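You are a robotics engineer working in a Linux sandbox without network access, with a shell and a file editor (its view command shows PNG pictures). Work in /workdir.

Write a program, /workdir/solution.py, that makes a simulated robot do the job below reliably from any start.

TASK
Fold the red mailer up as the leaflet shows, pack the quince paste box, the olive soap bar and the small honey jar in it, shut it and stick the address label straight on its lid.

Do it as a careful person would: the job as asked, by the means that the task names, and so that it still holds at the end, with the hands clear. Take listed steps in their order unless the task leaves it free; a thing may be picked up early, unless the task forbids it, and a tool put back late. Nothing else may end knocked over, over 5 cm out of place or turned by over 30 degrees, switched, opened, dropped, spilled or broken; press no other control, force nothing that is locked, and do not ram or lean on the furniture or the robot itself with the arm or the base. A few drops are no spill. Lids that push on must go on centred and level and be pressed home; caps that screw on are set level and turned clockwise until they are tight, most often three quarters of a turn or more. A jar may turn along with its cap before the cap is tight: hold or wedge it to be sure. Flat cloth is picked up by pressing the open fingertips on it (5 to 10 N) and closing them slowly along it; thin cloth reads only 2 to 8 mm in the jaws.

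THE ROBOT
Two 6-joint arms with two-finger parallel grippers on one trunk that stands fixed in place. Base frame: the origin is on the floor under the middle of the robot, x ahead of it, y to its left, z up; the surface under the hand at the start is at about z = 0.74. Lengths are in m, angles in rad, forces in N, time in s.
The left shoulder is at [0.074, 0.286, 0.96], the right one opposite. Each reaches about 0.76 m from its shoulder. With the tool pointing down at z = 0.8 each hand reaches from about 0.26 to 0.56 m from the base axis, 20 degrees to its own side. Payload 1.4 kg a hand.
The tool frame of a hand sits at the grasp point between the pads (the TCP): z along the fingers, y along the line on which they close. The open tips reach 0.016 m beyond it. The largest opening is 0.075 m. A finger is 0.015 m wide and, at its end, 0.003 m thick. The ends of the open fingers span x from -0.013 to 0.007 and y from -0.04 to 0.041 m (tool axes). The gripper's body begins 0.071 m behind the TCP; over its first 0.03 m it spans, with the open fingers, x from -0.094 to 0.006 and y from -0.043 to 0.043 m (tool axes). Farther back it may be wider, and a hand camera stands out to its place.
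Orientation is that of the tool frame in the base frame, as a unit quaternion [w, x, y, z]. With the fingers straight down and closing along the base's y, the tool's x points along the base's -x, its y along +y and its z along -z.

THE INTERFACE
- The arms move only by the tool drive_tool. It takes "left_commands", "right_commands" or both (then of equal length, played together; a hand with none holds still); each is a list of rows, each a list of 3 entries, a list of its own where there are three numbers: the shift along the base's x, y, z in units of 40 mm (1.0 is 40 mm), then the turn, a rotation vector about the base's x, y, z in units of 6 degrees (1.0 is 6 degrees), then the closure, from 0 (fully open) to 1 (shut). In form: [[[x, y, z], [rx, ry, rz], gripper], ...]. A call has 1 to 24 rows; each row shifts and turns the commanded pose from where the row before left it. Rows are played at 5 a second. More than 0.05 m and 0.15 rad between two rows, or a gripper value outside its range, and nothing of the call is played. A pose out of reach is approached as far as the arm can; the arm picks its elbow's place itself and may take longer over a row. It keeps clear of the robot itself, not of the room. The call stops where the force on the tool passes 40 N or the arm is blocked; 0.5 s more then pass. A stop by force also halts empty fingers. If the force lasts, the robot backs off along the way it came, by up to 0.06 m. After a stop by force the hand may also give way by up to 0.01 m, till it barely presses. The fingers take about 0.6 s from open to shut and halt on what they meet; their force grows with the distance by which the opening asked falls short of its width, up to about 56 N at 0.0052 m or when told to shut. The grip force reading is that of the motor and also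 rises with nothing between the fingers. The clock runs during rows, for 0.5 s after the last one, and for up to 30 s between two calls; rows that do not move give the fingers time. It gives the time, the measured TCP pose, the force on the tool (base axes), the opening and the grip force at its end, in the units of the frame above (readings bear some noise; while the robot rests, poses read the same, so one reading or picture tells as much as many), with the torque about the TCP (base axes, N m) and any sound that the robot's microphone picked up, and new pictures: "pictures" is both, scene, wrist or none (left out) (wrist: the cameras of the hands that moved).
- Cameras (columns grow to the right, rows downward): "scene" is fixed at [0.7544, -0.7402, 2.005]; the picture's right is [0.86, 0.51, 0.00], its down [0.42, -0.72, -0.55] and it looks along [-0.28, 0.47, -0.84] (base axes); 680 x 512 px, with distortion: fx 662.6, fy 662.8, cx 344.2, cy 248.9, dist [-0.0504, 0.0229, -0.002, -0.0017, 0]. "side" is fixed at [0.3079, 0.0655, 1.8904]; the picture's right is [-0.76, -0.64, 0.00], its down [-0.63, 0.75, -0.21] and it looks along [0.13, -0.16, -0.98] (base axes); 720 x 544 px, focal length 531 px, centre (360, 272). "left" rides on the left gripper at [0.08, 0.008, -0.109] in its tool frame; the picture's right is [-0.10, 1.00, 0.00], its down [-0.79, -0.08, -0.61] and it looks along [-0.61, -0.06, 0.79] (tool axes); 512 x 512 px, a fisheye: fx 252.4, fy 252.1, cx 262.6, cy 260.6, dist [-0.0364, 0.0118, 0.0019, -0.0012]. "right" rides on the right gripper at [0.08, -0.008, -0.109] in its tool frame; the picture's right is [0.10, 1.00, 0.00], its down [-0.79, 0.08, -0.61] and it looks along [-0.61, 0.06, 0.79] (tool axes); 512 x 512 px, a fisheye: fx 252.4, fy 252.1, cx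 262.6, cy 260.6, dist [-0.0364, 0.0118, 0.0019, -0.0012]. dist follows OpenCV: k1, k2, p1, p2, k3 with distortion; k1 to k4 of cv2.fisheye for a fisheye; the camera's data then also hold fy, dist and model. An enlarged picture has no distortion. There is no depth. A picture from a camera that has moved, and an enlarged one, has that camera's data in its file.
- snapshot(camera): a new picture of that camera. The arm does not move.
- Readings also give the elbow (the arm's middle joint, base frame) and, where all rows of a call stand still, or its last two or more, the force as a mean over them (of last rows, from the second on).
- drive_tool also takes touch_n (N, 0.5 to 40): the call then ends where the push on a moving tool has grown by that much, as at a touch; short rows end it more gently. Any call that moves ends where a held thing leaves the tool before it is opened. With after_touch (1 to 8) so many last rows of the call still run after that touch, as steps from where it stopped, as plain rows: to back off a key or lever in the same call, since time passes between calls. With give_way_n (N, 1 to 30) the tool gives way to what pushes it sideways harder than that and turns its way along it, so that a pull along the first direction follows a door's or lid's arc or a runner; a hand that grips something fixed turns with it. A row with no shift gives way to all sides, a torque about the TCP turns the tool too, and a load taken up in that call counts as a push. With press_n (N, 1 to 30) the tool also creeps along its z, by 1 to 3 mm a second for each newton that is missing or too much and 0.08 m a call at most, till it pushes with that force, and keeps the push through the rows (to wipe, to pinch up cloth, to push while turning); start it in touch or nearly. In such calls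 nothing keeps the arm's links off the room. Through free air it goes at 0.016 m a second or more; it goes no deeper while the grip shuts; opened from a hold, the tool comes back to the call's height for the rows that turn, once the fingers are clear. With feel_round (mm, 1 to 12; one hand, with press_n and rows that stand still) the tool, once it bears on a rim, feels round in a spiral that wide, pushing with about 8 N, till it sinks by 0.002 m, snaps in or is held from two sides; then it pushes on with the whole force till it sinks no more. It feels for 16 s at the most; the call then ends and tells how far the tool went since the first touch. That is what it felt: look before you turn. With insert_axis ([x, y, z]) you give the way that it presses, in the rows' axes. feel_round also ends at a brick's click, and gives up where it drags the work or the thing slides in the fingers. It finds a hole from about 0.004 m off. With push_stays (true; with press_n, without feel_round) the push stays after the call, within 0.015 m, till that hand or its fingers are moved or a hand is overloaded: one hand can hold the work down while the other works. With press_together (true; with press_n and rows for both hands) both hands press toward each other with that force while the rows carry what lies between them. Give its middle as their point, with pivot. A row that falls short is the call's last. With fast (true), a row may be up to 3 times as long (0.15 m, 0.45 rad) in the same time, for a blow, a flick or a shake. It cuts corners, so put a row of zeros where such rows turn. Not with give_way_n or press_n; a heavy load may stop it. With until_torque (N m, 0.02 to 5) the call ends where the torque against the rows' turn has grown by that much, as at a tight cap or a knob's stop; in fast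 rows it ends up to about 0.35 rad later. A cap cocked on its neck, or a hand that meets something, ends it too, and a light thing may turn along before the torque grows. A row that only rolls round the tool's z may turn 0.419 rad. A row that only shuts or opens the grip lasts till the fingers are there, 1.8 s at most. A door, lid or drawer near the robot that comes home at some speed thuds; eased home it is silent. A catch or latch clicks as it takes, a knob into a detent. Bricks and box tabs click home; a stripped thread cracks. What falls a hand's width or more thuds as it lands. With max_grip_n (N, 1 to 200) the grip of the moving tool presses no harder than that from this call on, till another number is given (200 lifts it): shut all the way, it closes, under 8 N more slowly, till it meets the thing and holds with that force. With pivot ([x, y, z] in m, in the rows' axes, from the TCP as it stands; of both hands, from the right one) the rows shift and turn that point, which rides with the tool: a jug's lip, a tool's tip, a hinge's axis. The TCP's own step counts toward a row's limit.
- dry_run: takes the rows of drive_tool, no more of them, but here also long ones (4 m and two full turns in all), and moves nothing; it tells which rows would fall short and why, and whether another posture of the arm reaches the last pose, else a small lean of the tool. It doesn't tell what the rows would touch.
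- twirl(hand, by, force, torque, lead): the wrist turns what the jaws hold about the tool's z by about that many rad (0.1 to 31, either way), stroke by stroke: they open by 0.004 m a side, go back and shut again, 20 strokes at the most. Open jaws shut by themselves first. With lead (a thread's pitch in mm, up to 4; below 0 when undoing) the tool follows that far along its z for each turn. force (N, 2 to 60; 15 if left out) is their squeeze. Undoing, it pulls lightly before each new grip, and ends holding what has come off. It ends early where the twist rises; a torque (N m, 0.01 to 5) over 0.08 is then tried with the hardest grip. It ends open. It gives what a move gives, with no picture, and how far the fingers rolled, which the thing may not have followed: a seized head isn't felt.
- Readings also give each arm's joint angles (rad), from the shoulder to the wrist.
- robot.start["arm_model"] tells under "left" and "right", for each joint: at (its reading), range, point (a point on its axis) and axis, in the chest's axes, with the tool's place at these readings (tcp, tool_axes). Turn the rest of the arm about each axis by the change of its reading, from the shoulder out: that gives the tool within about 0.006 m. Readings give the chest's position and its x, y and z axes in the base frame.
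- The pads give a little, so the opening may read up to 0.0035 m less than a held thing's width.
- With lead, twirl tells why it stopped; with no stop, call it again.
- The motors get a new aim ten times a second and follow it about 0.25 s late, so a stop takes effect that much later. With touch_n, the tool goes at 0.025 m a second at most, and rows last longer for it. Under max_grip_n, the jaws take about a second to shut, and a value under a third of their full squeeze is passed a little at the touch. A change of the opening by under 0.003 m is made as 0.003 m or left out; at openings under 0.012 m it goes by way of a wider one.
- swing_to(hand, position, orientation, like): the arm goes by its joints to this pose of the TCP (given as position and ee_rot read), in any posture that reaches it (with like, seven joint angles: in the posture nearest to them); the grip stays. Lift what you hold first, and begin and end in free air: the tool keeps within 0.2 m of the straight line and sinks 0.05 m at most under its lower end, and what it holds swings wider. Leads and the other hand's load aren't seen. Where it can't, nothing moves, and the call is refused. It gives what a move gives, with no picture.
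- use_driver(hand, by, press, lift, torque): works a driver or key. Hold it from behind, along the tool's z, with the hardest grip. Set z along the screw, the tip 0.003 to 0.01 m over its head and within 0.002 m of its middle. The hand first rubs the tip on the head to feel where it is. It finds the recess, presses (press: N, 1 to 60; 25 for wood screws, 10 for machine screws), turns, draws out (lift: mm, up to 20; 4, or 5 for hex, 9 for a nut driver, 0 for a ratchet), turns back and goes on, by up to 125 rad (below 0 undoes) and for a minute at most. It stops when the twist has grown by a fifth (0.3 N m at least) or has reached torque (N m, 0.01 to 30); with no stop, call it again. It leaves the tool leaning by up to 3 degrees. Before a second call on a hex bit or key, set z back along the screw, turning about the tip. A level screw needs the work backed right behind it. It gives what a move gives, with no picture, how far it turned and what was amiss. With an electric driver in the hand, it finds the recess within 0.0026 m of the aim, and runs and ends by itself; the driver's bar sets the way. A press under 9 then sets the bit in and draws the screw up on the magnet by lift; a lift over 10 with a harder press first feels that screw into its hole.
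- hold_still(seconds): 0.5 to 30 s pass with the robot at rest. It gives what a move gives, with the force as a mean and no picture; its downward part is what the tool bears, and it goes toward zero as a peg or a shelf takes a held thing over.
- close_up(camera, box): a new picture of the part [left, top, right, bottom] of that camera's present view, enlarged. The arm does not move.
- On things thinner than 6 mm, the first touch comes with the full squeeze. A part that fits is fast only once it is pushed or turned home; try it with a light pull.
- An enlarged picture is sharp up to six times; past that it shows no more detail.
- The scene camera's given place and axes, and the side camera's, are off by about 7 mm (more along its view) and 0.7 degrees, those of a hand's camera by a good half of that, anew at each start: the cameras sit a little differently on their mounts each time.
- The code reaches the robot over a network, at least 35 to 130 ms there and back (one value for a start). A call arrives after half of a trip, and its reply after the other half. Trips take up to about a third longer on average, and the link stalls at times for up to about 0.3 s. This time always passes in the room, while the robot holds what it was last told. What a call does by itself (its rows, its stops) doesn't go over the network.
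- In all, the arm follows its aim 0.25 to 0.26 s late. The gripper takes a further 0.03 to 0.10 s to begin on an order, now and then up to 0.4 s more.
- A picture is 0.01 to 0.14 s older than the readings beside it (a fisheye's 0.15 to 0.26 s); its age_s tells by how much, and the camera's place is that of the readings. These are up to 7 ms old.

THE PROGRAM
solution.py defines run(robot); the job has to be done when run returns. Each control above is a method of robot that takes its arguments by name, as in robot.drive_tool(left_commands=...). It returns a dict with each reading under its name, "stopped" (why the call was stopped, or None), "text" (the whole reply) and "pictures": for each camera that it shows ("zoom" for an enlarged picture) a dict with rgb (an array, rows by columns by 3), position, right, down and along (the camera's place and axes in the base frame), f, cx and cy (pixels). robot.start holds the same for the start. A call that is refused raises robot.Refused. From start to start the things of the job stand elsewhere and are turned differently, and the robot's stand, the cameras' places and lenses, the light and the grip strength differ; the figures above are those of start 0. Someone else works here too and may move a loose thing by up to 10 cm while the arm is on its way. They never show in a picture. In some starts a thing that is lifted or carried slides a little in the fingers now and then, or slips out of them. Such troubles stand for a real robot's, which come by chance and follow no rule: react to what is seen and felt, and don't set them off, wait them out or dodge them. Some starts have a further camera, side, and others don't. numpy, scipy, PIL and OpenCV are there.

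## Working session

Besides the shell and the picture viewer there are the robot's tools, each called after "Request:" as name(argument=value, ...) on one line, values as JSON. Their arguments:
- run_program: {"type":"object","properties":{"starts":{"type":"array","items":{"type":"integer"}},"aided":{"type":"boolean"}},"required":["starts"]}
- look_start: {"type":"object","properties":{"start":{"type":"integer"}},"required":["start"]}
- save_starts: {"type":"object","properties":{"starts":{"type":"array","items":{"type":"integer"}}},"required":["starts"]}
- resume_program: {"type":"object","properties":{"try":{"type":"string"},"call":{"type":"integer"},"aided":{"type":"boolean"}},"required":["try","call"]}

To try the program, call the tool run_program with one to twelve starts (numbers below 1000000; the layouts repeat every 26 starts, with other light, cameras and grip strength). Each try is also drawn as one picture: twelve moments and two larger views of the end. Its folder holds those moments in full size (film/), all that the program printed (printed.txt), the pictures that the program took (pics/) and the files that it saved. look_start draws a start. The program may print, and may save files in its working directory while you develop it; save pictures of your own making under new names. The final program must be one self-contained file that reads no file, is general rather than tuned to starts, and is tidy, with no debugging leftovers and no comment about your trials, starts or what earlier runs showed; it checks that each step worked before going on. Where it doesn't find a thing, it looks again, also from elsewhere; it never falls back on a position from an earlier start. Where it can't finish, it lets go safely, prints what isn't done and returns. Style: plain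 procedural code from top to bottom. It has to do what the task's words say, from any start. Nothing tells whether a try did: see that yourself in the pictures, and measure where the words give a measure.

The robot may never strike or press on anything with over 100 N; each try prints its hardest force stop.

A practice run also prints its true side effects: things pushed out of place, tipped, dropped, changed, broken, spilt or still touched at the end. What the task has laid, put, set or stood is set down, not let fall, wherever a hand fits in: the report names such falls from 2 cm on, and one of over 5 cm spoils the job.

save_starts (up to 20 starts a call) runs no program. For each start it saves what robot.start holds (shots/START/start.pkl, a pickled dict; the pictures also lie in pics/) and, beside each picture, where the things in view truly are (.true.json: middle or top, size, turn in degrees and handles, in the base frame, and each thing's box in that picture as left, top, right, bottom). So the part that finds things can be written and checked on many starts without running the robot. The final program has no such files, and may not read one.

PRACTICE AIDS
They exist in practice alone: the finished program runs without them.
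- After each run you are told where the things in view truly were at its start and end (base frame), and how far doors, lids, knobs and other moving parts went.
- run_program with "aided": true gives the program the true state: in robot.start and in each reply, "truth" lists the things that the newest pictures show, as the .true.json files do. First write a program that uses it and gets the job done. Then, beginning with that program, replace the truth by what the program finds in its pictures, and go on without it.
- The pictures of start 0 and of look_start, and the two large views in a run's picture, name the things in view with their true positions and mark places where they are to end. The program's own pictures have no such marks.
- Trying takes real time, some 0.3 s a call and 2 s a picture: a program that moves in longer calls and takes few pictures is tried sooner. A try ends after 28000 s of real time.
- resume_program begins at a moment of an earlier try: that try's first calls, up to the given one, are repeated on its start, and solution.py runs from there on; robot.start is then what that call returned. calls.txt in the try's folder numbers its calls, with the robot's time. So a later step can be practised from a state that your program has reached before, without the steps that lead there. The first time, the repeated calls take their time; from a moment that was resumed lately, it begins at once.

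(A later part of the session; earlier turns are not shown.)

```bash
cd /workdir; cat dev/har.py; cat dev/sm.py; cat build.py
```

```text
"""dev harness around prog.py"""
import pickle,time,sys,functools,traceback,glob,os,builtins
import numpy as np, cv2
import prog as P
from prog import *
np.set_printoptions(precision=1,suppress=True,linewidth=220)
SHORT=dict(zip(['front','back','left front ear','right front ear','left back ear','right back ear','left outer','left top','left inner','right outer','right top','right inner','lid','left wing','right wing','tuck'],'F B lf rf lb rb LO LT LI RO RT RI lid lw rw tk'.split()))
TRUE=dict(zip(SHORT,['front wall','back wall','left front ear','right front ear','left back ear','right back ear','left outer wall','left wall top','left inner wall','right outer wall','right wall top','right inner wall','lid','left lid wing','right lid wing','tuck flap']))
H={'shots':[],'log':[],'out':[]}
def print(*a,**k):
    if H.get('live'): H['out'].append(' '.join(str(x) for x in a)); open('out.txt','w').write('\n'.join(H['out'])+'\n')
    else: builtins.print(*a,**k)
class Spy:
    def __init__(s,robot,n0=0): s._r=robot; s.n=n0; s.start=robot.start; s.Refused=robot.Refused; s.truth={}; s.t0=time.time(); s.note(robot.start)
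    def note(s,r):
        for t in r.pop('truth',[]): s.truth[t['name'].replace('red mailer ','')]=dict(t,n=s.n)
    def __getattr__(s,k):
        f=getattr(s._r,k)
        def g(**a):
            r=f(**a); s.n+=1; s.note(r)
            if k=='snapshot': H['picture']=r['pictures'][a['camera']]
            if r.get('stopped'): print('  !! call',s.n,where(),r['stopped'][11:75],[r[h+'_ft_force'] for h in HANDS] if 'limit' in r['stopped'] else '')
            for line in r.get('text','').split('\n'):
                if 'out of reach' in line and k!='dry_run': print('  !! call',s.n,where(),line[:200])
                elif k in('drive_tool','hold_still') and not line.startswith(('left','right','chest','time','stopped','stops so')) and line.strip(): print('  ~~ call',s.n,where(),line[:100])
            if k=='drive_tool': H['log'].append((s.n,where(),r['time_s'],{h:(true_chain(S[h],np.array(r[h+'_joint angles'])[JOINTS])[0]-aimed(h)[0],r[h+'_gripper_width']) for h in HANDS},true_text(),r.get('left_joint angles'),r.get('right_joint angles'),{h:dict({k:np.copy(S[h][k]) for k in('aim','sent','way','trim','push','errors')},force=r[h+'_ft_force'],rows=a.get(h+'_commands')) for h in HANDS},r.get('stopped')))
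            return r
        return g
PLUMB={'g','send','follow','move','go_to','travel','settle','photograph','wrapped','<listcomp>','<dictcomp>','where','attempt','take_up_pose','<lambda>','shot'}
def where():
    fr=[f for f in traceback.extract_stack() if f.filename.endswith(('prog.py','solution.py')) and f.name not in PLUMB]
    return f'{fr[-1].name}:{fr[-1].lineno}' if fr else ''
def true_state():
    T=S['robot'].truth; m=T.get('red mailer'); x=np.full(19,np.nan)
    if not m: return x
    x[:3]=*m['centre'][:2],m['yaw']
    for k,v in TRUE.items():
        if v in T and T[v]['n']>=m['n']-1: x[SLOT[k]]=T[v]['now']
    return x
def angle_text(x): return ' '.join(f'{v}={x[SLOT[k]]:.0f}' for k,v in SHORT.items() if abs(x[SLOT[k]])>.5)
def true_text():
    x=true_state(); return '' if np.isnan(x[0]) else f'[{x[0]*1000:.0f} {x[1]*1000:.0f} {x[2]:.0f}] '+angle_text(x)
def ck(name):
    d={k:v for k,v in S.items() if k!='robot'}; d['n']=S['robot'].n; d['gauge']=H.get('gauge')
    d['stage']=name; pickle.dump(d,open(f'ck_{name}.pkl','wb')); print(f'== ck {name} call {d["n"]} t={S["reading"].get("time_s")} real={time.time()-S["robot"].t0:.0f}',flush=True)
def hook(name,after):
    f=getattr(P,name)
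    @functools.wraps(f)
    def wrapped(*a,**k):
        r=f(*a,**k); after(r,*a,**k); return r
    setattr(P,name,wrapped)
def keep(view,camera):
    H['shots'].append(dict(n=S['robot'].n,tag=where(),camera=camera,picture=H['picture'],gains=np.median(S['gains'][camera],0),meta={k:view[k] for k in('arm','q','way','mount','p','R') if k in view},truth=dict(S['robot'].truth),true=true_state(),belief=S.get('mailer',np.zeros(19)).copy(),arm={k:np.copy(S[camera][k]) for k in('aim','trim','way','sent','errors')} if camera in HANDS else None))
hook('photograph',keep)
def main(f,resume=None):
    def run(robot):
        H['shots'].clear(); H['log'].clear()
        if resume:
            d=pickle.load(open(resume,'rb')); S.clear(); S.update(d); H['gauge']=d.get('gauge'); S['robot']=Spy(robot,d['n'])
            if 'left_position' in robot.start: S['reading']={**S['reading'],**robot.start}
        else: P.begin(Spy(robot))
        try: f(S['robot'])
        except Exception as e: print(''.join(traceback.format_tb(e.__traceback__)[-3:]),repr(e))
        finally:
            pickle.dump(H['shots'],open('shots.pkl','wb')); pickle.dump(H['log'],open('log.pkl','wb')); ck('z')
    return run
def load_view(s):
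    v=new_view(s['picture'],s.get('gains',1.0)); v.update(s['meta']); return v

def to_belief(x):
    b,t=H['gauge']; dy=wrap(b[2]-t[2]); x=x.copy(); x[:2]=b[:2]+(about(Z,dy)@vec(*(x[:2]-t[:2]),0))[:2]; x[2]+=dy; return x
def caller():
    return '/'.join(f.name for f in traceback.extract_stack() if f.filename.endswith('prog.py') and f.name not in PLUMB|{'persist','carry_out','observe','measure_mailer'})[-40:]
def measured(fit,views,state,slots,wide=False):
    H['shots'][-1]['asked']=(len(views),state.copy(),list(slots),wide)
    t=true_state(); s=f'{S["robot"].n} {caller().split("/",1)[-1]} n{fit["fitting"]} {fit["share"]:.2f}'
    if np.isnan(t[0]) or H.get('gauge') is None: return print(s,f'<{fit["state"][0]*1000:.0f} {fit["state"][1]*1000:.0f} {fit["state"][2]:.0f}>',angle_text(fit['state']))
    t=to_belief(t); e=fit['state']-t; e[2]=wrap(e[2])
    print(s,f'e({e[0]*1000:.0f} {e[1]*1000:.0f} {e[2]:.1f})',' '.join(f'{v}{e[SLOT[k]]:+.0f}' for k,v in SHORT.items() if abs(e[SLOT[k]])>3.5),short_true())
    if H.get('crutch'):
        bad=np.abs(e)>np.r_[.008,.008,3,[7]*16]
        if bad.any() or fit['share']<=.55: print('   crutch'); fit['state']=np.where(np.isnan(t),state,t); fit['state'][2]=state[2]+wrap(t[2]-state[2]); fit['share']=1; fit['fitting']=200
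def short_true():
    x=true_state(); old=H.get('last',np.zeros(19)); ch=np.abs(x-old)>1.5; H['last']=np.where(ch,x,old)
    return f'[{x[0]*1000:.0f} {x[1]*1000:.0f} {x[2]:.0f}] '+' '.join(f'{v}={x[SLOT[k]]:.0f}' for k,v in SHORT.items() if ch[SLOT[k]])
hook('measure_mailer',measured)
def found(place,name):
    t=S['robot'].truth.get(name); s=f'{S["robot"].n} found {name[:6]} {place*[1000,1000,1]}'
    if t and H.get('gauge') is not None:
        e=place-to_belief(vec(*t['centre'][:2],t['yaw']+90*(name==LABEL))); s+=f' e({e[0]*1000:.0f} {e[1]*1000:.0f} {wrap(e[2],180)*(name!=JAR):.1f})'
    print(s)
hook('find',found)
def gauge(r,*a):
    t=true_state()
    if not np.isnan(t[0]): H['gauge']=S['mailer'][:3].copy(),t[:3]; print('gauge',(H['gauge'][0]-t[:3])*[1000,1000,1])
hook('calibrate',gauge)
def balk(s,*a): print('  balk',S['robot'].n,where(),*a); Exception.__init__(s,*a)
P.Balked.__init__=balk
hook('lift_edge',lambda r,*a:r or print('  edge missed'))
STAGES=[('cal',lambda:P.calibrate(9))]+[(k,lambda f=f:P.carry_out(getattr(P,f))) for k,f in dict(clear='clear_the_table',walls='raise_walls',ears='turn_in_ears',sides='lock_sides',packed='pack_goods',shut='shut_box',label='stick_label').items()]
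DEFAULTS=dict(clicks=0,label_tries=0,stuck=None,carried=None,gains={k:[np.ones(3)] for k in('left','right','scene')})
def lab():
    t=S['robot'].truth.get('address label'); return f"label {(np.array(t['centre'])*1000).round()} y{t['yaw']} t{t['tilt']} z{t['foot_top_z']} n{t['n']}" if t else ''
hook('fit_label',lambda r,*a:print(S['robot'].n,'offset',r,lab()))
hook('take_label',lambda r,*a:print(S['robot'].n,'took',a,width('right'),lab()))
hook('press_label',lambda r,*a:print(S['robot'].n,'stuck',S['stuck'],lab(),true_text()[:16]))
def staged(until='label',crutch=False,extra=None,at=None):
    def run(robot):
        H.update(shots=[],log=[],out=[],live=True,crutch=crutch,gauge=None); names=[k for k,_ in STAGES]; first=0
        if robot.start.get('time_s',0)>0:
            for f in ['/workdir/runs/'+at+'.pkl'] if at else sorted(glob.glob('/workdir/runs/*/ck_*.pkl'),reverse=True)[:600]:
                d=pickle.load(open(f,'rb'))
                if at: break
                if d.get('stage') in names and all(d['reading'].get(k)==robot.start.get(k) for k in('time_s','left_joint angles','right_joint angles')): break
            else: builtins.print('no checkpoint',robot.start.get('time_s')); return
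            S.clear(); S.update(DEFAULTS); S.update(d); H['gauge']=d['gauge']; S['robot']=Spy(robot,d['n']); S['reading']={**S['reading'],**robot.start}; first=names.index(d['stage'])+1; print('resumed',f)
        else: P.begin(Spy(robot))
        try:
            for k,f in STAGES[first:names.index(until)+1]: f(); ck(k)
            if extra: extra()
            builtins.print('done',until)
        except Exception as e:
            print('>'.join(f'{f.name}:{f.lineno}' for f in traceback.extract_tb(e.__traceback__)[2:]),repr(e)); builtins.print(repr(e))
        finally:
            pickle.dump(H['shots'],open('shots.pkl','wb')); pickle.dump(H['log'],open('log.pkl','wb')); ck('z')
    return run
def zoom(p,half,name,camera='scene'):
    v=new_view(S['robot'].start['pictures'][camera],1.0) if 'scene_view' not in H and camera in S['robot'].start.get('pictures',{}) else H.get('scene_view') or photograph(camera)
    H['scene_view']=v; c=project(v,p); h=half*v['f']/np.linalg.norm(p-v['p'])
    r=S['robot'].close_up(camera=camera,box=[int(c[0]-h),int(c[1]-h),int(c[0]+h),int(c[1]+h)]); cv2.imwrite(name+'.png',r['pictures']['zoom']['rgb'][:,:,::-1])
def shot(camera,name): cv2.imwrite(name+'.png',S['robot'].snapshot(camera=camera)['pictures'][camera]['rgb'][:,:,::-1])
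def at_call(run,n,f,**more):
    """resumes run after call n (the last call of a move) and runs f"""
    def go(robot):
        H.update(shots=[],log=[],out=[],live=True,crutch=False); D=f'/workdir/runs/{run}/'
        d=max((d for d in (pickle.load(open(g,'rb')) for g in glob.glob(D+'ck_*.pkl')) if d['n']<=n),key=lambda d:d['n'])
        S.clear(); S.update(DEFAULTS); S.update(d); H['gauge']=d['gauge']; S['robot']=Spy(robot,n); S['reading']={**S['reading'],**robot.start}
        for l in pickle.load(open(D+'log.pkl','rb')):
            if d['n']<l[0]<=n:
                for h in HANDS:
                    a=l[7][h]; S[h].update({k:a[k] for k in('aim','sent','way','trim','push','errors')})
                    if a['rows']: S[h]['grip']=a['rows'][-1][2]
        for h in HANDS: S[h]['goal']=true_chain(S[h],S[h]['aim'])[:2]; S[h]['twist']=cross(S[h]['goal'][1]@TIP,S[h]['push'])
        later=[s for s in pickle.load(open(D+'shots.pkl','rb')) if s['n']>n]
        if later: S['mailer']=later[0]['belief'].copy()
        S.update(more)
        try: f()
        except Exception as e: print('>'.join(f'{g.name}:{g.lineno}' for g in traceback.extract_tb(e.__traceback__)[1:]),repr(e)); builtins.print(repr(e))
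        finally: pickle.dump(H['shots'],open('shots.pkl','wb')); pickle.dump(H['log'],open('log.pkl','wb')); ck('z')
    return go
def fine(*keys): x=true_state(); return ' '.join(f'{v}={x[SLOT[k]]:.1f}' for k,v in SHORT.items() if v in keys)
"""sm.py RUNPREFIX...: notable lines"""
import sys,glob,re
for a in sys.argv[1:]:
  for d in sorted(glob.glob(f'/workdir/runs/{a}*')):
    try: L=open(d+'/out.txt').read().split('\n')
    except FileNotFoundError: print(d,'no out'); continue
    print('#####',d.split('/')[-1],' '.join(f"{m[1]}@{m[2]}" for l in L for m in [re.match(r'== ck (\w+) call (\d+)',l)] if m))
    for i,l in enumerate(L):
        if l.strip()=='crutch': print('  CR',L[i-1][:150])
        elif re.search(r'balk|!!|Trouble|Error|Refused|missed|stuck|offset|took',l) or '~~' in l and 'click' not in l: print('  ',l.strip()[:150].replace('; the commanded p',''))
    from collections import Counter
    c=Counter(re.match(r'\d+ (\S+) n\d+',l)[1].split('/')[-1] for l in L if re.match(r'\d+ (\S+) n\d+',l)); c.update('f:'+l.split()[2][:3] for l in L if ' found ' in l)
    print('  ',' '.join(f'{k[:12]}:{v}' for k,v in c.items()))
import glob
open('/workdir/dev/prog.py','w').write(''.join(open(f).read() for f in sorted(glob.glob('/workdir/src/*.py'))))
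```

View /workdir/runs/101_start20/film.png

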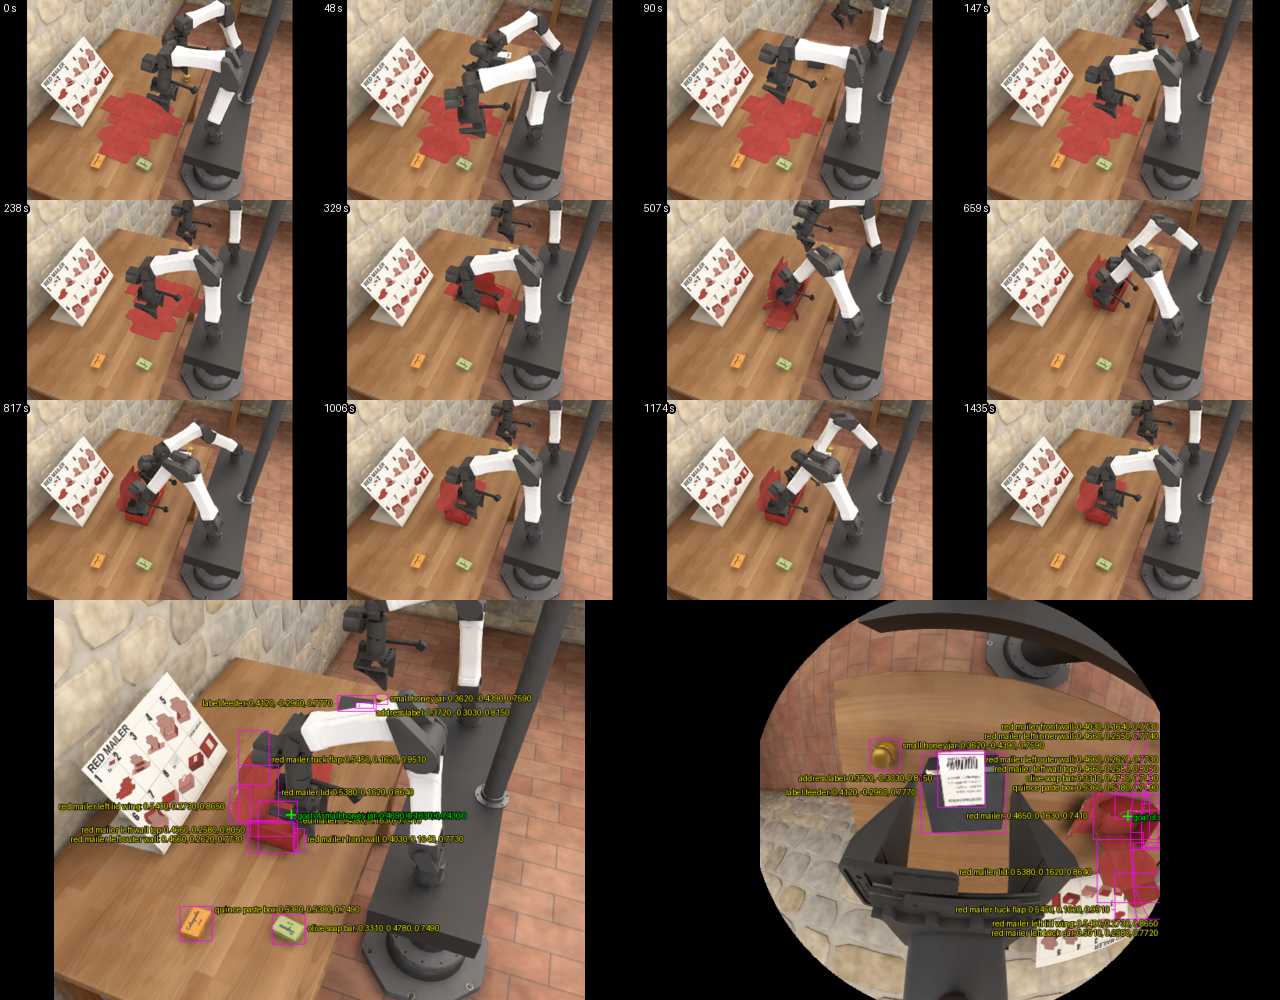

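```bash
cd /workdir; ls runs/101_start20; cat runs/101_start20/printed.txt | tail; grep -n -i 'click\|stop' runs/101_start20/calls.txt | head -30; sed -n 1,5p runs/101_start20/calls.txt
```

```text
calls.txt
film.png
printed.txt
solution.py
Stopped, as the right wall does not lock. Not done: the side walls, packing, shutting the lid, the label.
1 3.2 s drive_tool
2 3.3 s snapshot
3 8.5 s drive_tool
4 8.6 s snapshot
5 11.9 s drive_tool
```

```bash
cd /workdir; cat > dev/use.sh <<'E'
#!/bin/bash
# use.sh 'python expression for run'
printf "import sys; sys.path.insert(0,'/workdir/dev')\nfrom har import *\n%s\n" "$1" > /workdir/solution.py
E
chmod +x dev/use.sh; dev/use.sh "run=staged('packed')"; cat solution.py
```

```text
import sys; sys.path.insert(0,'/workdir/dev')
from har import *
run=staged('packed')
```

Request:
run_program(starts=[20,21,22,24,2009,3016], aided=true)

```text
start 20: the program ran to its end; ended at 1010 s after 612 calls; force stops 0; side effects: none; picture: runs/102_start20/film.png
truly, at the start (base frame, m): red mailer middle [0.464, 0.197, 0.741], turned -4.0 degrees; quince paste box middle [0.536, 0.538, 0.749], turned -88.0 degrees; red mailer inside top [0.465, 0.201, 0.743], turned -4.0 degrees; olive soap bar middle [0.331, 0.478, 0.749], turned -9.0 degrees; small honey jar middle [0.308, -0.157, 0.759], turned 63.0 degrees; address label middle [0.372, -0.303, 0.815], turned -81.0 degrees; red mailer left front ear middle [0.336, 0.114, 0.741], turned to -0.0 degrees (shut 90.0, open 0.0); red mailer left back ear middle [0.349, 0.297, 0.741], turned to 0.0 degrees (shut 90.0, open 0.0); red mailer left inner wall middle [0.266, 0.211, 0.741], turned to 0.0 degrees (shut 90.0, open 0.0); red mailer left wall top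 middle [0.3, 0.209, 0.741], turned to 0.0 degrees (shut 90.0, open 0.0); red mailer left outer wall middle [0.335, 0.206, 0.741], turned to 0.0 degrees (shut 90.0, open 0.0); red mailer left lid wing middle [0.367, 0.39, 0.741], turned to 0.0 degrees (shut 90.0, open 0.0); red mailer front wall middle [0.458, 0.104, 0.741], turned to 0.0 degrees (shut 90.0, open 0.0); red mailer back wall middle [0.471, 0.29, 0.741], turned to -0.0 degrees (shut 90.0, open 0.0); red mailer lid middle [0.477, 0.381, 0.741], turned to -0.0 degrees (shut 90.0, open 0.0); red mailer tuck flap middle [0.484, 0.468, 0.741], turned to -0.0 degrees (shut 90.0, open 0.0)
truly, at the end (base frame, m): red mailer middle [0.409, 0.031, 0.741], turned -92.0 degrees; quince paste box middle [0.417, 0.076, 0.752], turned 178.0 degrees; red mailer inside top [0.413, 0.031, 0.743], turned -92.0 degrees; olive soap bar middle [0.391, 0.009, 0.752], turned -93.0 degrees; small honey jar middle [0.445, -0.013, 0.762], turned 56.0 degrees; address label middle [0.372, -0.303, 0.815], turned -81.0 degrees; label feeder middle [0.412, -0.296, 0.777], turned -81.0 degrees; red mailer left wall top middle [0.413, 0.126, 0.805], turned to 85.5 degrees (shut 90.0, open 0.0); red mailer left lid wing middle [0.485, 0.139, 0.865], turned to -1.4 degrees (shut 90.0, open 0.0); red mailer left front ear middle [0.378, 0.127, 0.772], turned to 89.5 degrees (shut 90.0, open 0.0); red mailer left outer wall middle [0.413, 0.13, 0.773], turned to 89.6 degrees (shut 90.0, open 0.0); red mailer left inner wall middle [0.413, 0.122, 0.774], turned to 93.9 degrees (shut 90.0, open 0.0); red mailer left back ear middle [0.447, 0.125, 0.772], turned to 89.5 degrees (shut 90.0, open 0.0); red mailer right lid wing middle [0.477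, -0.082, 0.865], turned to 0.1 degrees (shut 90.0, open 0.0); red mailer right wall top middle [0.406, -0.064, 0.805], turned to 90.0 degrees (shut 90.0, open 0.0); red mailer right front ear middle [0.371, -0.063, 0.772], turned to 89.5 degrees (shut 90.0, open 0.0)
truly, parts that move: red mailer left front ear turns from 90 (shut) to 0 (open) degrees: -0 at the start, -77 to 166.2 on the way, 89.5 at the end; red mailer left back ear turns from 90 (shut) to 0 (open) degrees: 0 at the start, -77.7 to 146.9 on the way, 89.5 at the end; red mailer left inner wall turns from 90 (shut) to 0 (open) degrees: 0 at the start, 0 to 100.6 on the way, 93.9 at the end; red mailer left wall top turns from 90 (shut) to 0 (open) degrees: 0 at the start, -1.3 to 99.2 on the way, 85.5 at the end; red mailer left outer wall turns from 90 (shut) to 0 (open) degrees: 0 at the start, -0.1 to 90.4 on the way, 89.6 at the end; red mailer left lid wing turns from 90 (shut) to 0 (open) degrees: 0 at the start, -1.7 to 0 on the way, -1.4 at the end; red mailer front wall turns from 90 (shut) to 0 (open) degrees: 0 at the start, 0 to 160.7 on the way, 89.4 at the end; red mailer back wall turns from 90 (shut) to 0 (open) degrees: -0 at the start, -0 to 160.9 on the way, 89.4 at the end
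done packed

start 21: the program ran to its end; ended at 183 s after 108 calls; force stops 0; side effects: none; picture: runs/102_start21/film.png
truly, at the start (base frame, m): red mailer middle [0.416, -0.025, 0.741], turned -87.0 degrees; quince paste box middle [0.412, 0.32, 0.749], turned -41.0 degrees; red mailer inside top [0.42, -0.025, 0.743], turned -87.0 degrees; olive soap bar middle [0.59, 0.289, 0.749], turned -151.0 degrees; small honey jar middle [0.656, -0.328, 0.759], turned 67.0 degrees; address label middle [0.513, -0.482, 0.815], turned -71.0 degrees; red mailer left front ear middle [0.319, 0.093, 0.741], turned to -0.0 degrees (shut 90.0, open 0.0); red mailer left outer wall middle [0.41, 0.105, 0.741], turned to 0.0 degrees (shut 90.0, open 0.0); red mailer left wall top middle [0.408, 0.14, 0.741], turned to 0.0 degrees (shut 90.0, open 0.0); red mailer left inner wall middle [0.407, 0.174, 0.741], turned to 0.0 degrees (shut 90.0, open 0.0); red mailer front wall middle [0.323, -0.029, 0.741], turned to 0.0 degrees (shut 90.0, open 0.0); red mailer left back ear middle [0.502, 0.102, 0.741], turned to 0.0 degrees (shut 90.0, open 0.0); red mailer back wall middle [0.509, -0.02, 0.741], turned to -0.0 degrees (shut 90.0, open 0.0); red mailer right front ear middle [0.33, -0.151, 0.741], turned to -0.0 degrees (shut 90.0, open 0.0); red mailer right outer wall middle [0.422, -0.155, 0.741], turned to 0.0 degrees (shut 90.0, open 0.0); red mailer left lid wing middle [0.596, 0.094, 0.741], turned to 0.0 degrees (shut 90.0, open 0.0)
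truly, at the end (base frame, m): red mailer middle [0.416, -0.025, 0.741], turned -87.0 degrees; quince paste box middle [0.396, 0.421, 0.749], turned 0.0 degrees; red mailer inside top [0.42, -0.025, 0.743], turned -87.0 degrees; olive soap bar middle [0.59, 0.289, 0.749], turned -151.0 degrees; small honey jar middle [0.656, -0.328, 0.759], turned 67.0 degrees; address label middle [0.513, -0.482, 0.815], turned -71.0 degrees; red mailer left lid wing middle [0.596, 0.094, 0.741], turned to 0.0 degrees (shut 90.0, open 0.0); red mailer left back ear middle [0.502, 0.102, 0.741], turned to 0.0 degrees (shut 90.0, open 0.0); red mailer left inner wall middle [0.407, 0.174, 0.741], turned to 0.0 degrees (shut 90.0, open 0.0); red mailer left wall top middle [0.408, 0.14, 0.741], turned to 0.0 degrees (shut 90.0, open 0.0); red mailer left outer wall middle [0.41, 0.105, 0.741], turned to 0.0 degrees (shut 90.0, open 0.0); red mailer lid middle [0.6, -0.016, 0.741], turned to -0.0 degrees (shut 90.0, open 0.0); red mailer tuck flap middle [0.688, -0.012, 0.741], turned to -0.0 degrees (shut 90.0, open 0.0); red mailer back wall middle [0.509, -0.02, 0.741], turned to -0.0 degrees (shut 90.0, open 0.0); red mailer right inner wall middle [0.425, -0.224, 0.741], turned to 0.0 degrees (shut 90.0, open 0.0); red mailer left front ear middle [0.319, 0.093, 0.741], turned to -0.0 degrees (shut 90.0, open 0.0)
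truly, parts that move: red mailer left front ear turns from 90 (shut) to 0 (open) degrees: -0 at the start, -0 to -0 on the way, -0 at the end; red mailer left outer wall turns from 90 (shut) to 0 (open) degrees: 0 at the start, 0 to 0 on the way, 0 at the end; red mailer left wall top turns from 90 (shut) to 0 (open) degrees: 0 at the start, 0 to 0 on the way, 0 at the end; red mailer left inner wall turns from 90 (shut) to 0 (open) degrees: 0 at the start, 0 to 0 on the way, 0 at the end; red mailer front wall turns from 90 (shut) to 0 (open) degrees: 0 at the start, 0 to 0 on the way, 0 at the end; red mailer left back ear turns from 90 (shut) to 0 (open) degrees: 0 at the start, 0 to 0 on the way, 0 at the end; red mailer back wall turns from 90 (shut) to 0 (open) degrees: -0 at the start, -0 to -0 on the way, -0 at the end; red mailer right front ear turns from 90 (shut) to 0 (open) degrees: -0 at the start, -0 to -0 on the way, -0 at the end
Trouble('the olive soap bar cannot be picked up')

start 22: the program ran to its end; ended at 994 s after 595 calls; force stops 0; side effects: none; picture: runs/102_start22/film.png
truly, at the start (base frame, m): red mailer middle [0.451, 0.062, 0.741], turned -69.0 degrees; quince paste box middle [0.499, 0.503, 0.749], turned 10.0 degrees; red mailer inside top [0.455, 0.064, 0.743], turned -69.0 degrees; olive soap bar middle [0.663, 0.361, 0.749], turned -19.0 degrees; small honey jar middle [0.398, -0.28, 0.759], turned 123.0 degrees; address label middle [0.685, -0.336, 0.815], turned -76.0 degrees; red mailer right front ear middle [0.409, -0.085, 0.741], turned to -0.0 degrees (shut 90.0, open 0.0); red mailer left inner wall middle [0.38, 0.248, 0.741], turned to 0.0 degrees (shut 90.0, open 0.0); red mailer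 left wall top middle [0.392, 0.216, 0.741], turned to 0.0 degrees (shut 90.0, open 0.0); red mailer left front ear middle [0.322, 0.144, 0.741], turned to -0.0 degrees (shut 90.0, open 0.0); red mailer front wall middle [0.365, 0.029, 0.741], turned to 0.0 degrees (shut 90.0, open 0.0); red mailer left outer wall middle [0.405, 0.184, 0.741], turned to 0.0 degrees (shut 90.0, open 0.0); red mailer right outer wall middle [0.498, -0.059, 0.741], turned to 0.0 degrees (shut 90.0, open 0.0); red mailer right wall top middle [0.51, -0.092, 0.741], turned to 0.0 degrees (shut 90.0, open 0.0); red mailer right inner wall middle [0.523, -0.124, 0.741], turned to 0.0 degrees (shut 90.0, open 0.0); red mailer left back ear middle [0.493, 0.209, 0.741], turned to 0.0 degrees (shut 90.0, open 0.0)
truly, at the end (base frame, m): red mailer middle [0.403, 0.026, 0.741], turned -93.0 degrees; quince paste box middle [0.408, 0.07, 0.752], turned -2.0 degrees; red mailer inside top [0.407, 0.026, 0.743], turned -93.0 degrees; olive soap bar middle [0.384, -0.008, 0.752], turned -93.0 degrees; small honey jar middle [0.381, -0.299, 0.759], turned 122.0 degrees; address label middle [0.685, -0.336, 0.815], turned -76.0 degrees; red mailer right wall top middle [0.398, -0.069, 0.805], turned to 89.1 degrees (shut 90.0, open 0.0); red mailer right outer wall middle [0.397, -0.073, 0.773], turned to 89.6 degrees (shut 90.0, open 0.0); red mailer right lid wing middle [0.468, -0.088, 0.865], turned to 0.0 degrees (shut 90.0, open 0.0); red mailer right front ear middle [0.363, -0.067, 0.772], turned to 89.5 degrees (shut 90.0, open 0.0); red mailer left wall top middle [0.408, 0.121, 0.804], turned to 93.0 degrees (shut 90.0, open 0.0); red mailer left lid wing middle [0.48, 0.132, 0.865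], turned to -1.0 degrees (shut 90.0, open 0.0); red mailer right inner wall middle [0.398, -0.066, 0.774], turned to 90.2 degrees (shut 90.0, open 0.0); red mailer right back ear middle [0.432, -0.071, 0.772], turned to 89.5 degrees (shut 90.0, open 0.0); red mailer left front ear middle [0.373, 0.123, 0.772], turned to 89.5 degrees (shut 90.0, open 0.0); red mailer left outer wall middle [0.408, 0.124, 0.773], turned to 89.6 degrees (shut 90.0, open 0.0)
truly, parts that move: red mailer right front ear turns from 90 (shut) to 0 (open) degrees: -0 at the start, -75.9 to 161.1 on the way, 89.5 at the end; red mailer left inner wall turns from 90 (shut) to 0 (open) degrees: 0 at the start, -0.7 to 110.3 on the way, 86.3 at the end; red mailer left wall top turns from 90 (shut) to 0 (open) degrees: 0 at the start, -0.8 to 99.1 on the way, 93 at the end; red mailer left front ear turns from 90 (shut) to 0 (open) degrees: -0 at the start, -78.5 to 168.4 on the way, 89.5 at the end; red mailer front wall turns from 90 (shut) to 0 (open) degrees: 0 at the start, 0 to 161.1 on the way, 89.4 at the end; red mailer left outer wall turns from 90 (shut) to 0 (open) degrees: 0 at the start, -0.7 to 90.4 on the way, 89.6 at the end; red mailer right outer wall turns from 90 (shut) to 0 (open) degrees: 0 at the start, -0.1 to 90.4 on the way, 89.6 at the end; red mailer right wall top turns from 90 (shut) to 0 (open) degrees: 0 at the start, 0 to 99.6 on the way, 89.1 at the end
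Trouble('the small honey jar cannot be picked up')

start 24: the program ran to its end; ended at 157 s after 93 calls; force stops 0; side effects: fp soap is still touched; picture: runs/102_start24/film.png
truly, at the start (base frame, m): red mailer middle [0.421, 0.091, 0.741], turned -70.0 degrees; quince paste box middle [0.453, 0.431, 0.749], turned 54.0 degrees; red mailer inside top [0.424, 0.093, 0.743], turned -70.0 degrees; olive soap bar middle [0.572, 0.35, 0.749], turned 73.0 degrees; small honey jar middle [0.374, -0.203, 0.759], turned -132.0 degrees; address label middle [0.524, -0.286, 0.815], turned -74.0 degrees; red mailer right front ear middle [0.376, -0.055, 0.741], turned to -0.0 degrees (shut 90.0, open 0.0); red mailer front wall middle [0.333, 0.06, 0.741], turned to 0.0 degrees (shut 90.0, open 0.0); red mailer right outer wall middle [0.465, -0.031, 0.741], turned to 0.0 degrees (shut 90.0, open 0.0); red mailer right wall top middle [0.477, -0.064, 0.741], turned to 0.0 degrees (shut 90.0, open 0.0); red mailer left front ear middle [0.293, 0.175, 0.741], turned to -0.0 degrees (shut 90.0, open 0.0); red mailer right inner wall middle [0.488, -0.096, 0.741], turned to 0.0 degrees (shut 90.0, open 0.0); red mailer left outer wall middle [0.376, 0.213, 0.741], turned to 0.0 degrees (shut 90.0, open 0.0); red mailer left wall top middle [0.365, 0.246, 0.741], turned to 0.0 degrees (shut 90.0, open 0.0); red mailer left inner wall middle [0.353, 0.278, 0.741], turned to 0.0 degrees (shut 90.0, open 0.0); red mailer right back ear middle [0.549, 0.007, 0.741], turned to 0.0 degrees (shut 90.0, open 0.0)
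truly, at the end (base frame, m): red mailer middle [0.421, 0.091, 0.741], turned -70.0 degrees; quince paste box middle [0.449, 0.477, 0.749], turned 0.0 degrees; red mailer inside top [0.424, 0.093, 0.743], turned -70.0 degrees; olive soap bar middle [0.573, 0.35, 0.776], turned 72.0 degrees; small honey jar middle [0.374, -0.203, 0.759], turned -132.0 degrees; address label middle [0.524, -0.286, 0.815], turned -74.0 degrees; red mailer left lid wing middle [0.557, 0.258, 0.741], turned to 0.0 degrees (shut 90.0, open 0.0); red mailer left back ear middle [0.465, 0.237, 0.741], turned to 0.0 degrees (shut 90.0, open 0.0); red mailer tuck flap middle [0.677, 0.184, 0.741], turned to -0.0 degrees (shut 90.0, open 0.0); red mailer lid middle [0.594, 0.154, 0.741], turned to -0.0 degrees (shut 90.0, open 0.0); red mailer left inner wall middle [0.353, 0.278, 0.741], turned to 0.0 degrees (shut 90.0, open 0.0); red mailer left wall top middle [0.365, 0.246, 0.741], turned to 0.0 degrees (shut 90.0, open 0.0); red mailer back wall middle [0.508, 0.123, 0.741], turned to -0.0 degrees (shut 90.0, open 0.0); red mailer left outer wall middle [0.376, 0.213, 0.741], turned to 0.0 degrees (shut 90.0, open 0.0); red mailer right lid wing middle [0.633, 0.05, 0.741], turned to 0.0 degrees (shut 90.0, open 0.0); red mailer left front ear middle [0.293, 0.175, 0.741], turned to -0.0 degrees (shut 90.0, open 0.0)
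truly, parts that move: red mailer right front ear turns from 90 (shut) to 0 (open) degrees: -0 at the start, -0 to -0 on the way, -0 at the end; red mailer front wall turns from 90 (shut) to 0 (open) degrees: 0 at the start, 0 to 0 on the way, 0 at the end; red mailer right outer wall turns from 90 (shut) to 0 (open) degrees: 0 at the start, 0 to 0 on the way, 0 at the end; red mailer right wall top turns from 90 (shut) to 0 (open) degrees: 0 at the start, 0 to 0 on the way, 0 at the end; red mailer left front ear turns from 90 (shut) to 0 (open) degrees: -0 at the start, -0 to -0 on the way, -0 at the end; red mailer right inner wall turns from 90 (shut) to 0 (open) degrees: 0 at the start, 0 to 0 on the way, 0 at the end; red mailer left outer wall turns from 90 (shut) to 0 (open) degrees: 0 at the start, 0 to 0 on the way, 0 at the end; red mailer left wall top turns from 90 (shut) to 0 (open) degrees: 0 at the start, 0 to 0 on the way, 0 at the end
Trouble('there is no free place for the olive soap bar')

start 2009: the program ran to its end; ended at 1041 s after 622 calls; force stops 0; side effects: none; picture: runs/102_start2009/film.png
truly, at the start (base frame, m): red mailer middle [0.542, -0.159, 0.741], turned 87.0 degrees; quince paste box middle [0.308, 0.205, 0.749], turned -162.0 degrees; red mailer inside top [0.538, -0.158, 0.743], turned 87.0 degrees; olive soap bar middle [0.444, 0.292, 0.749], turned -176.0 degrees; small honey jar middle [0.346, -0.325, 0.759], turned -85.0 degrees; address label middle [0.515, -0.49, 0.815], turned -86.0 degrees; red mailer left lid wing middle [0.351, -0.258, 0.741], turned to 0.0 degrees (shut 90.0, open 0.0); red mailer lid middle [0.358, -0.148, 0.741], turned to -0.0 degrees (shut 90.0, open 0.0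); red mailer tuck flap middle [0.271, -0.142, 0.741], turned to -0.0 degrees (shut 90.0, open 0.0); red mailer left back ear middle [0.444, -0.275, 0.741], turned to 0.0 degrees (shut 90.0, open 0.0); red mailer right lid wing middle [0.364, -0.037, 0.741], turned to 0.0 degrees (shut 90.0, open 0.0); red mailer back wall middle [0.449, -0.153, 0.741], turned to -0.0 degrees (shut 90.0, open 0.0); red mailer right back ear middle [0.458, -0.031, 0.741], turned to 0.0 degrees (shut 90.0, open 0.0); red mailer left outer wall middle [0.535, -0.288, 0.741], turned to 0.0 degrees (shut 90.0, open 0.0); red mailer left wall top middle [0.533, -0.323, 0.741], turned to 0.0 degrees (shut 90.0, open 0.0); red mailer left inner wall middle [0.531, -0.357, 0.741], turned to 0.0 degrees (shut 90.0, open 0.0)
truly, at the end (base frame, m): red mailer middle [0.404, 0.024, 0.741], turned -94.0 degrees; quince paste box middle [0.411, 0.067, 0.752], turned 177.0 degrees; red mailer inside top [0.408, 0.024, 0.743], turned -94.0 degrees; olive soap bar middle [0.384, 0.002, 0.752], turned 87.0 degrees; small honey jar middle [0.434, -0.021, 0.762], turned -114.0 degrees; address label middle [0.515, -0.49, 0.815], turned -86.0 degrees; red mailer left wall top middle [0.41, 0.119, 0.804], turned to 92.3 degrees (shut 90.0, open 0.0); red mailer left lid wing middle [0.482, 0.13, 0.865], turned to 0.1 degrees (shut 90.0, open 0.0); red mailer left front ear middle [0.376, 0.121, 0.772], turned to 89.5 degrees (shut 90.0, open 0.0); red mailer left outer wall middle [0.41, 0.122, 0.773], turned to 89.6 degrees (shut 90.0, open 0.0); red mailer left inner wall middle [0.41, 0.115, 0.773], turned to 87.1 degrees (shut 90.0, open 0.0); red mailer right lid wing middle [0.468, -0.091, 0.865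], turned to 0.1 degrees (shut 90.0, open 0.0); red mailer left back ear middle [0.444, 0.117, 0.772], turned to 89.5 degrees (shut 90.0, open 0.0); red mailer right wall top middle [0.397, -0.071, 0.805], turned to 90.0 degrees (shut 90.0, open 0.0); red mailer right front ear middle [0.363, -0.069, 0.772], turned to 89.5 degrees (shut 90.0, open 0.0); red mailer right outer wall middle [0.397, -0.074, 0.773], turned to 89.6 degrees (shut 90.0, open 0.0)
truly, parts that move: red mailer left lid wing turns from 90 (shut) to 0 (open) degrees: 0 at the start, 0 to 0.1 on the way, 0.1 at the end; red mailer lid turns from 90 (shut) to 0 (open) degrees: -0 at the start, -19.9 to 9.6 on the way, -8.5 at the end; red mailer tuck flap turns from 90 (shut) to 0 (open) degrees: -0 at the start, -0 to 11.6 on the way, 9.7 at the end; red mailer left back ear turns from 90 (shut) to 0 (open) degrees: 0 at the start, -77.9 to 151.1 on the way, 89.5 at the end; red mailer right lid wing turns from 90 (shut) to 0 (open) degrees: 0 at the start, 0 to 0.1 on the way, 0.1 at the end; red mailer back wall turns from 90 (shut) to 0 (open) degrees: -0 at the start, -0.2 to 161 on the way, 89.5 at the end; red mailer right back ear turns from 90 (shut) to 0 (open) degrees: 0 at the start, -77.9 to 158.2 on the way, 89.5 at the end; red mailer left outer wall turns from 90 (shut) to 0 (open) degrees: 0 at the start, -0.1 to 90.5 on the way, 89.6 at the end
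done packed

start 3016: the program ran to its end; ended at 974 s after 595 calls; force stops 0; side effects: none; picture: runs/102_start3016/film.png
truly, at the start (base frame, m): red mailer middle [0.453, -0.154, 0.741], turned 24.0 degrees; quince paste box middle [0.344, 0.191, 0.749], turned 38.0 degrees; red mailer inside top [0.452, -0.15, 0.743], turned 24.0 degrees; olive soap bar middle [0.383, 0.371, 0.749], turned -172.0 degrees; small honey jar middle [0.367, -0.42, 0.759], turned -92.0 degrees; address label middle [0.514, -0.346, 0.815], turned -90.0 degrees; red mailer left lid wing middle [0.278, -0.028, 0.741], turned to 0.0 degrees (shut 90.0, open 0.0); red mailer tuck flap middle [0.344, 0.096, 0.741], turned to -0.0 degrees (shut 90.0, open 0.0); red mailer lid middle [0.379, 0.015, 0.741], turned to -0.0 degrees (shut 90.0, open 0.0); red mailer left back ear middle [0.304, -0.119, 0.741], turned to 0.0 degrees (shut 90.0, open 0.0); red mailer left inner wall middle [0.271, -0.233, 0.741], turned to -0.0 degrees (shut 90.0, open 0.0); red mailer left wall top middle [0.302, -0.22, 0.741], turned to 0.0 degrees (shut 90.0, open 0.0); red mailer left outer wall middle [0.334, -0.206, 0.741], turned to -0.0 degrees (shut 90.0, open 0.0); red mailer back wall middle [0.416, -0.068, 0.741], turned to -0.0 degrees (shut 90.0, open 0.0); red mailer left front ear middle [0.378, -0.287, 0.741], turned to -0.0 degrees (shut 90.0, open 0.0); red mailer right lid wing middle [0.48, 0.061, 0.741], turned to 0.0 degrees (shut 90.0, open 0.0)
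truly, at the end (base frame, m): red mailer middle [0.405, 0.023, 0.741], turned -93.0 degrees; quince paste box middle [0.413, 0.067, 0.752], turned -3.0 degrees; red mailer inside top [0.409, 0.023, 0.743], turned -93.0 degrees; olive soap bar middle [0.387, -0.001, 0.752], turned 88.0 degrees; small honey jar middle [0.432, -0.02, 0.762], turned -75.0 degrees; address label middle [0.514, -0.346, 0.815], turned -90.0 degrees; red mailer left wall top middle [0.411, 0.118, 0.805], turned to 81.6 degrees (shut 90.0, open 0.0); red mailer left lid wing middle [0.484, 0.129, 0.865], turned to -0.9 degrees (shut 90.0, open 0.0); red mailer left front ear middle [0.376, 0.12, 0.772], turned to 89.5 degrees (shut 90.0, open 0.0); red mailer left outer wall middle [0.411, 0.121, 0.773], turned to 89.6 degrees (shut 90.0, open 0.0); red mailer left inner wall middle [0.41, 0.114, 0.774], turned to 97.7 degrees (shut 90.0, open 0.0); red mailer left back ear middle [0.445, 0.116, 0.772], turned to 89.5 degrees (shut 90.0, open 0.0); red mailer right lid wing middle [0.47, -0.091, 0.865], turned to 0.0 degrees (shut 90.0, open 0.0); red mailer right wall top middle [0.4, -0.072, 0.805], turned to 90.1 degrees (shut 90.0, open 0.0); red mailer right front ear middle [0.365, -0.07, 0.772], turned to 89.5 degrees (shut 90.0, open 0.0); label feeder middle [0.555, -0.346, 0.777], turned -90.0 degrees
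truly, parts that move: red mailer left lid wing turns from 90 (shut) to 0 (open) degrees: 0 at the start, -0.9 to 0.1 on the way, -0.9 at the end; red mailer tuck flap turns from 90 (shut) to 0 (open) degrees: -0 at the start, -0 to 41.8 on the way, 14.1 at the end; red mailer lid turns from 90 (shut) to 0 (open) degrees: -0 at the start, -21.2 to 9.8 on the way, -8.9 at the end; red mailer left back ear turns from 90 (shut) to 0 (open) degrees: 0 at the start, -77.9 to 150.1 on the way, 89.5 at the end; red mailer left inner wall turns from 90 (shut) to 0 (open) degrees: -0 at the start, -0 to 104.8 on the way, 97.7 at the end; red mailer left wall top turns from 90 (shut) to 0 (open) degrees: 0 at the start, -0.3 to 99.2 on the way, 81.6 at the end; red mailer left outer wall turns from 90 (shut) to 0 (open) degrees: -0 at the start, -0.3 to 90.4 on the way, 89.6 at the end; red mailer back wall turns from 90 (shut) to 0 (open) degrees: -0 at the start, -0.1 to 160.9 on the way, 89.6 at the end
done packed
```

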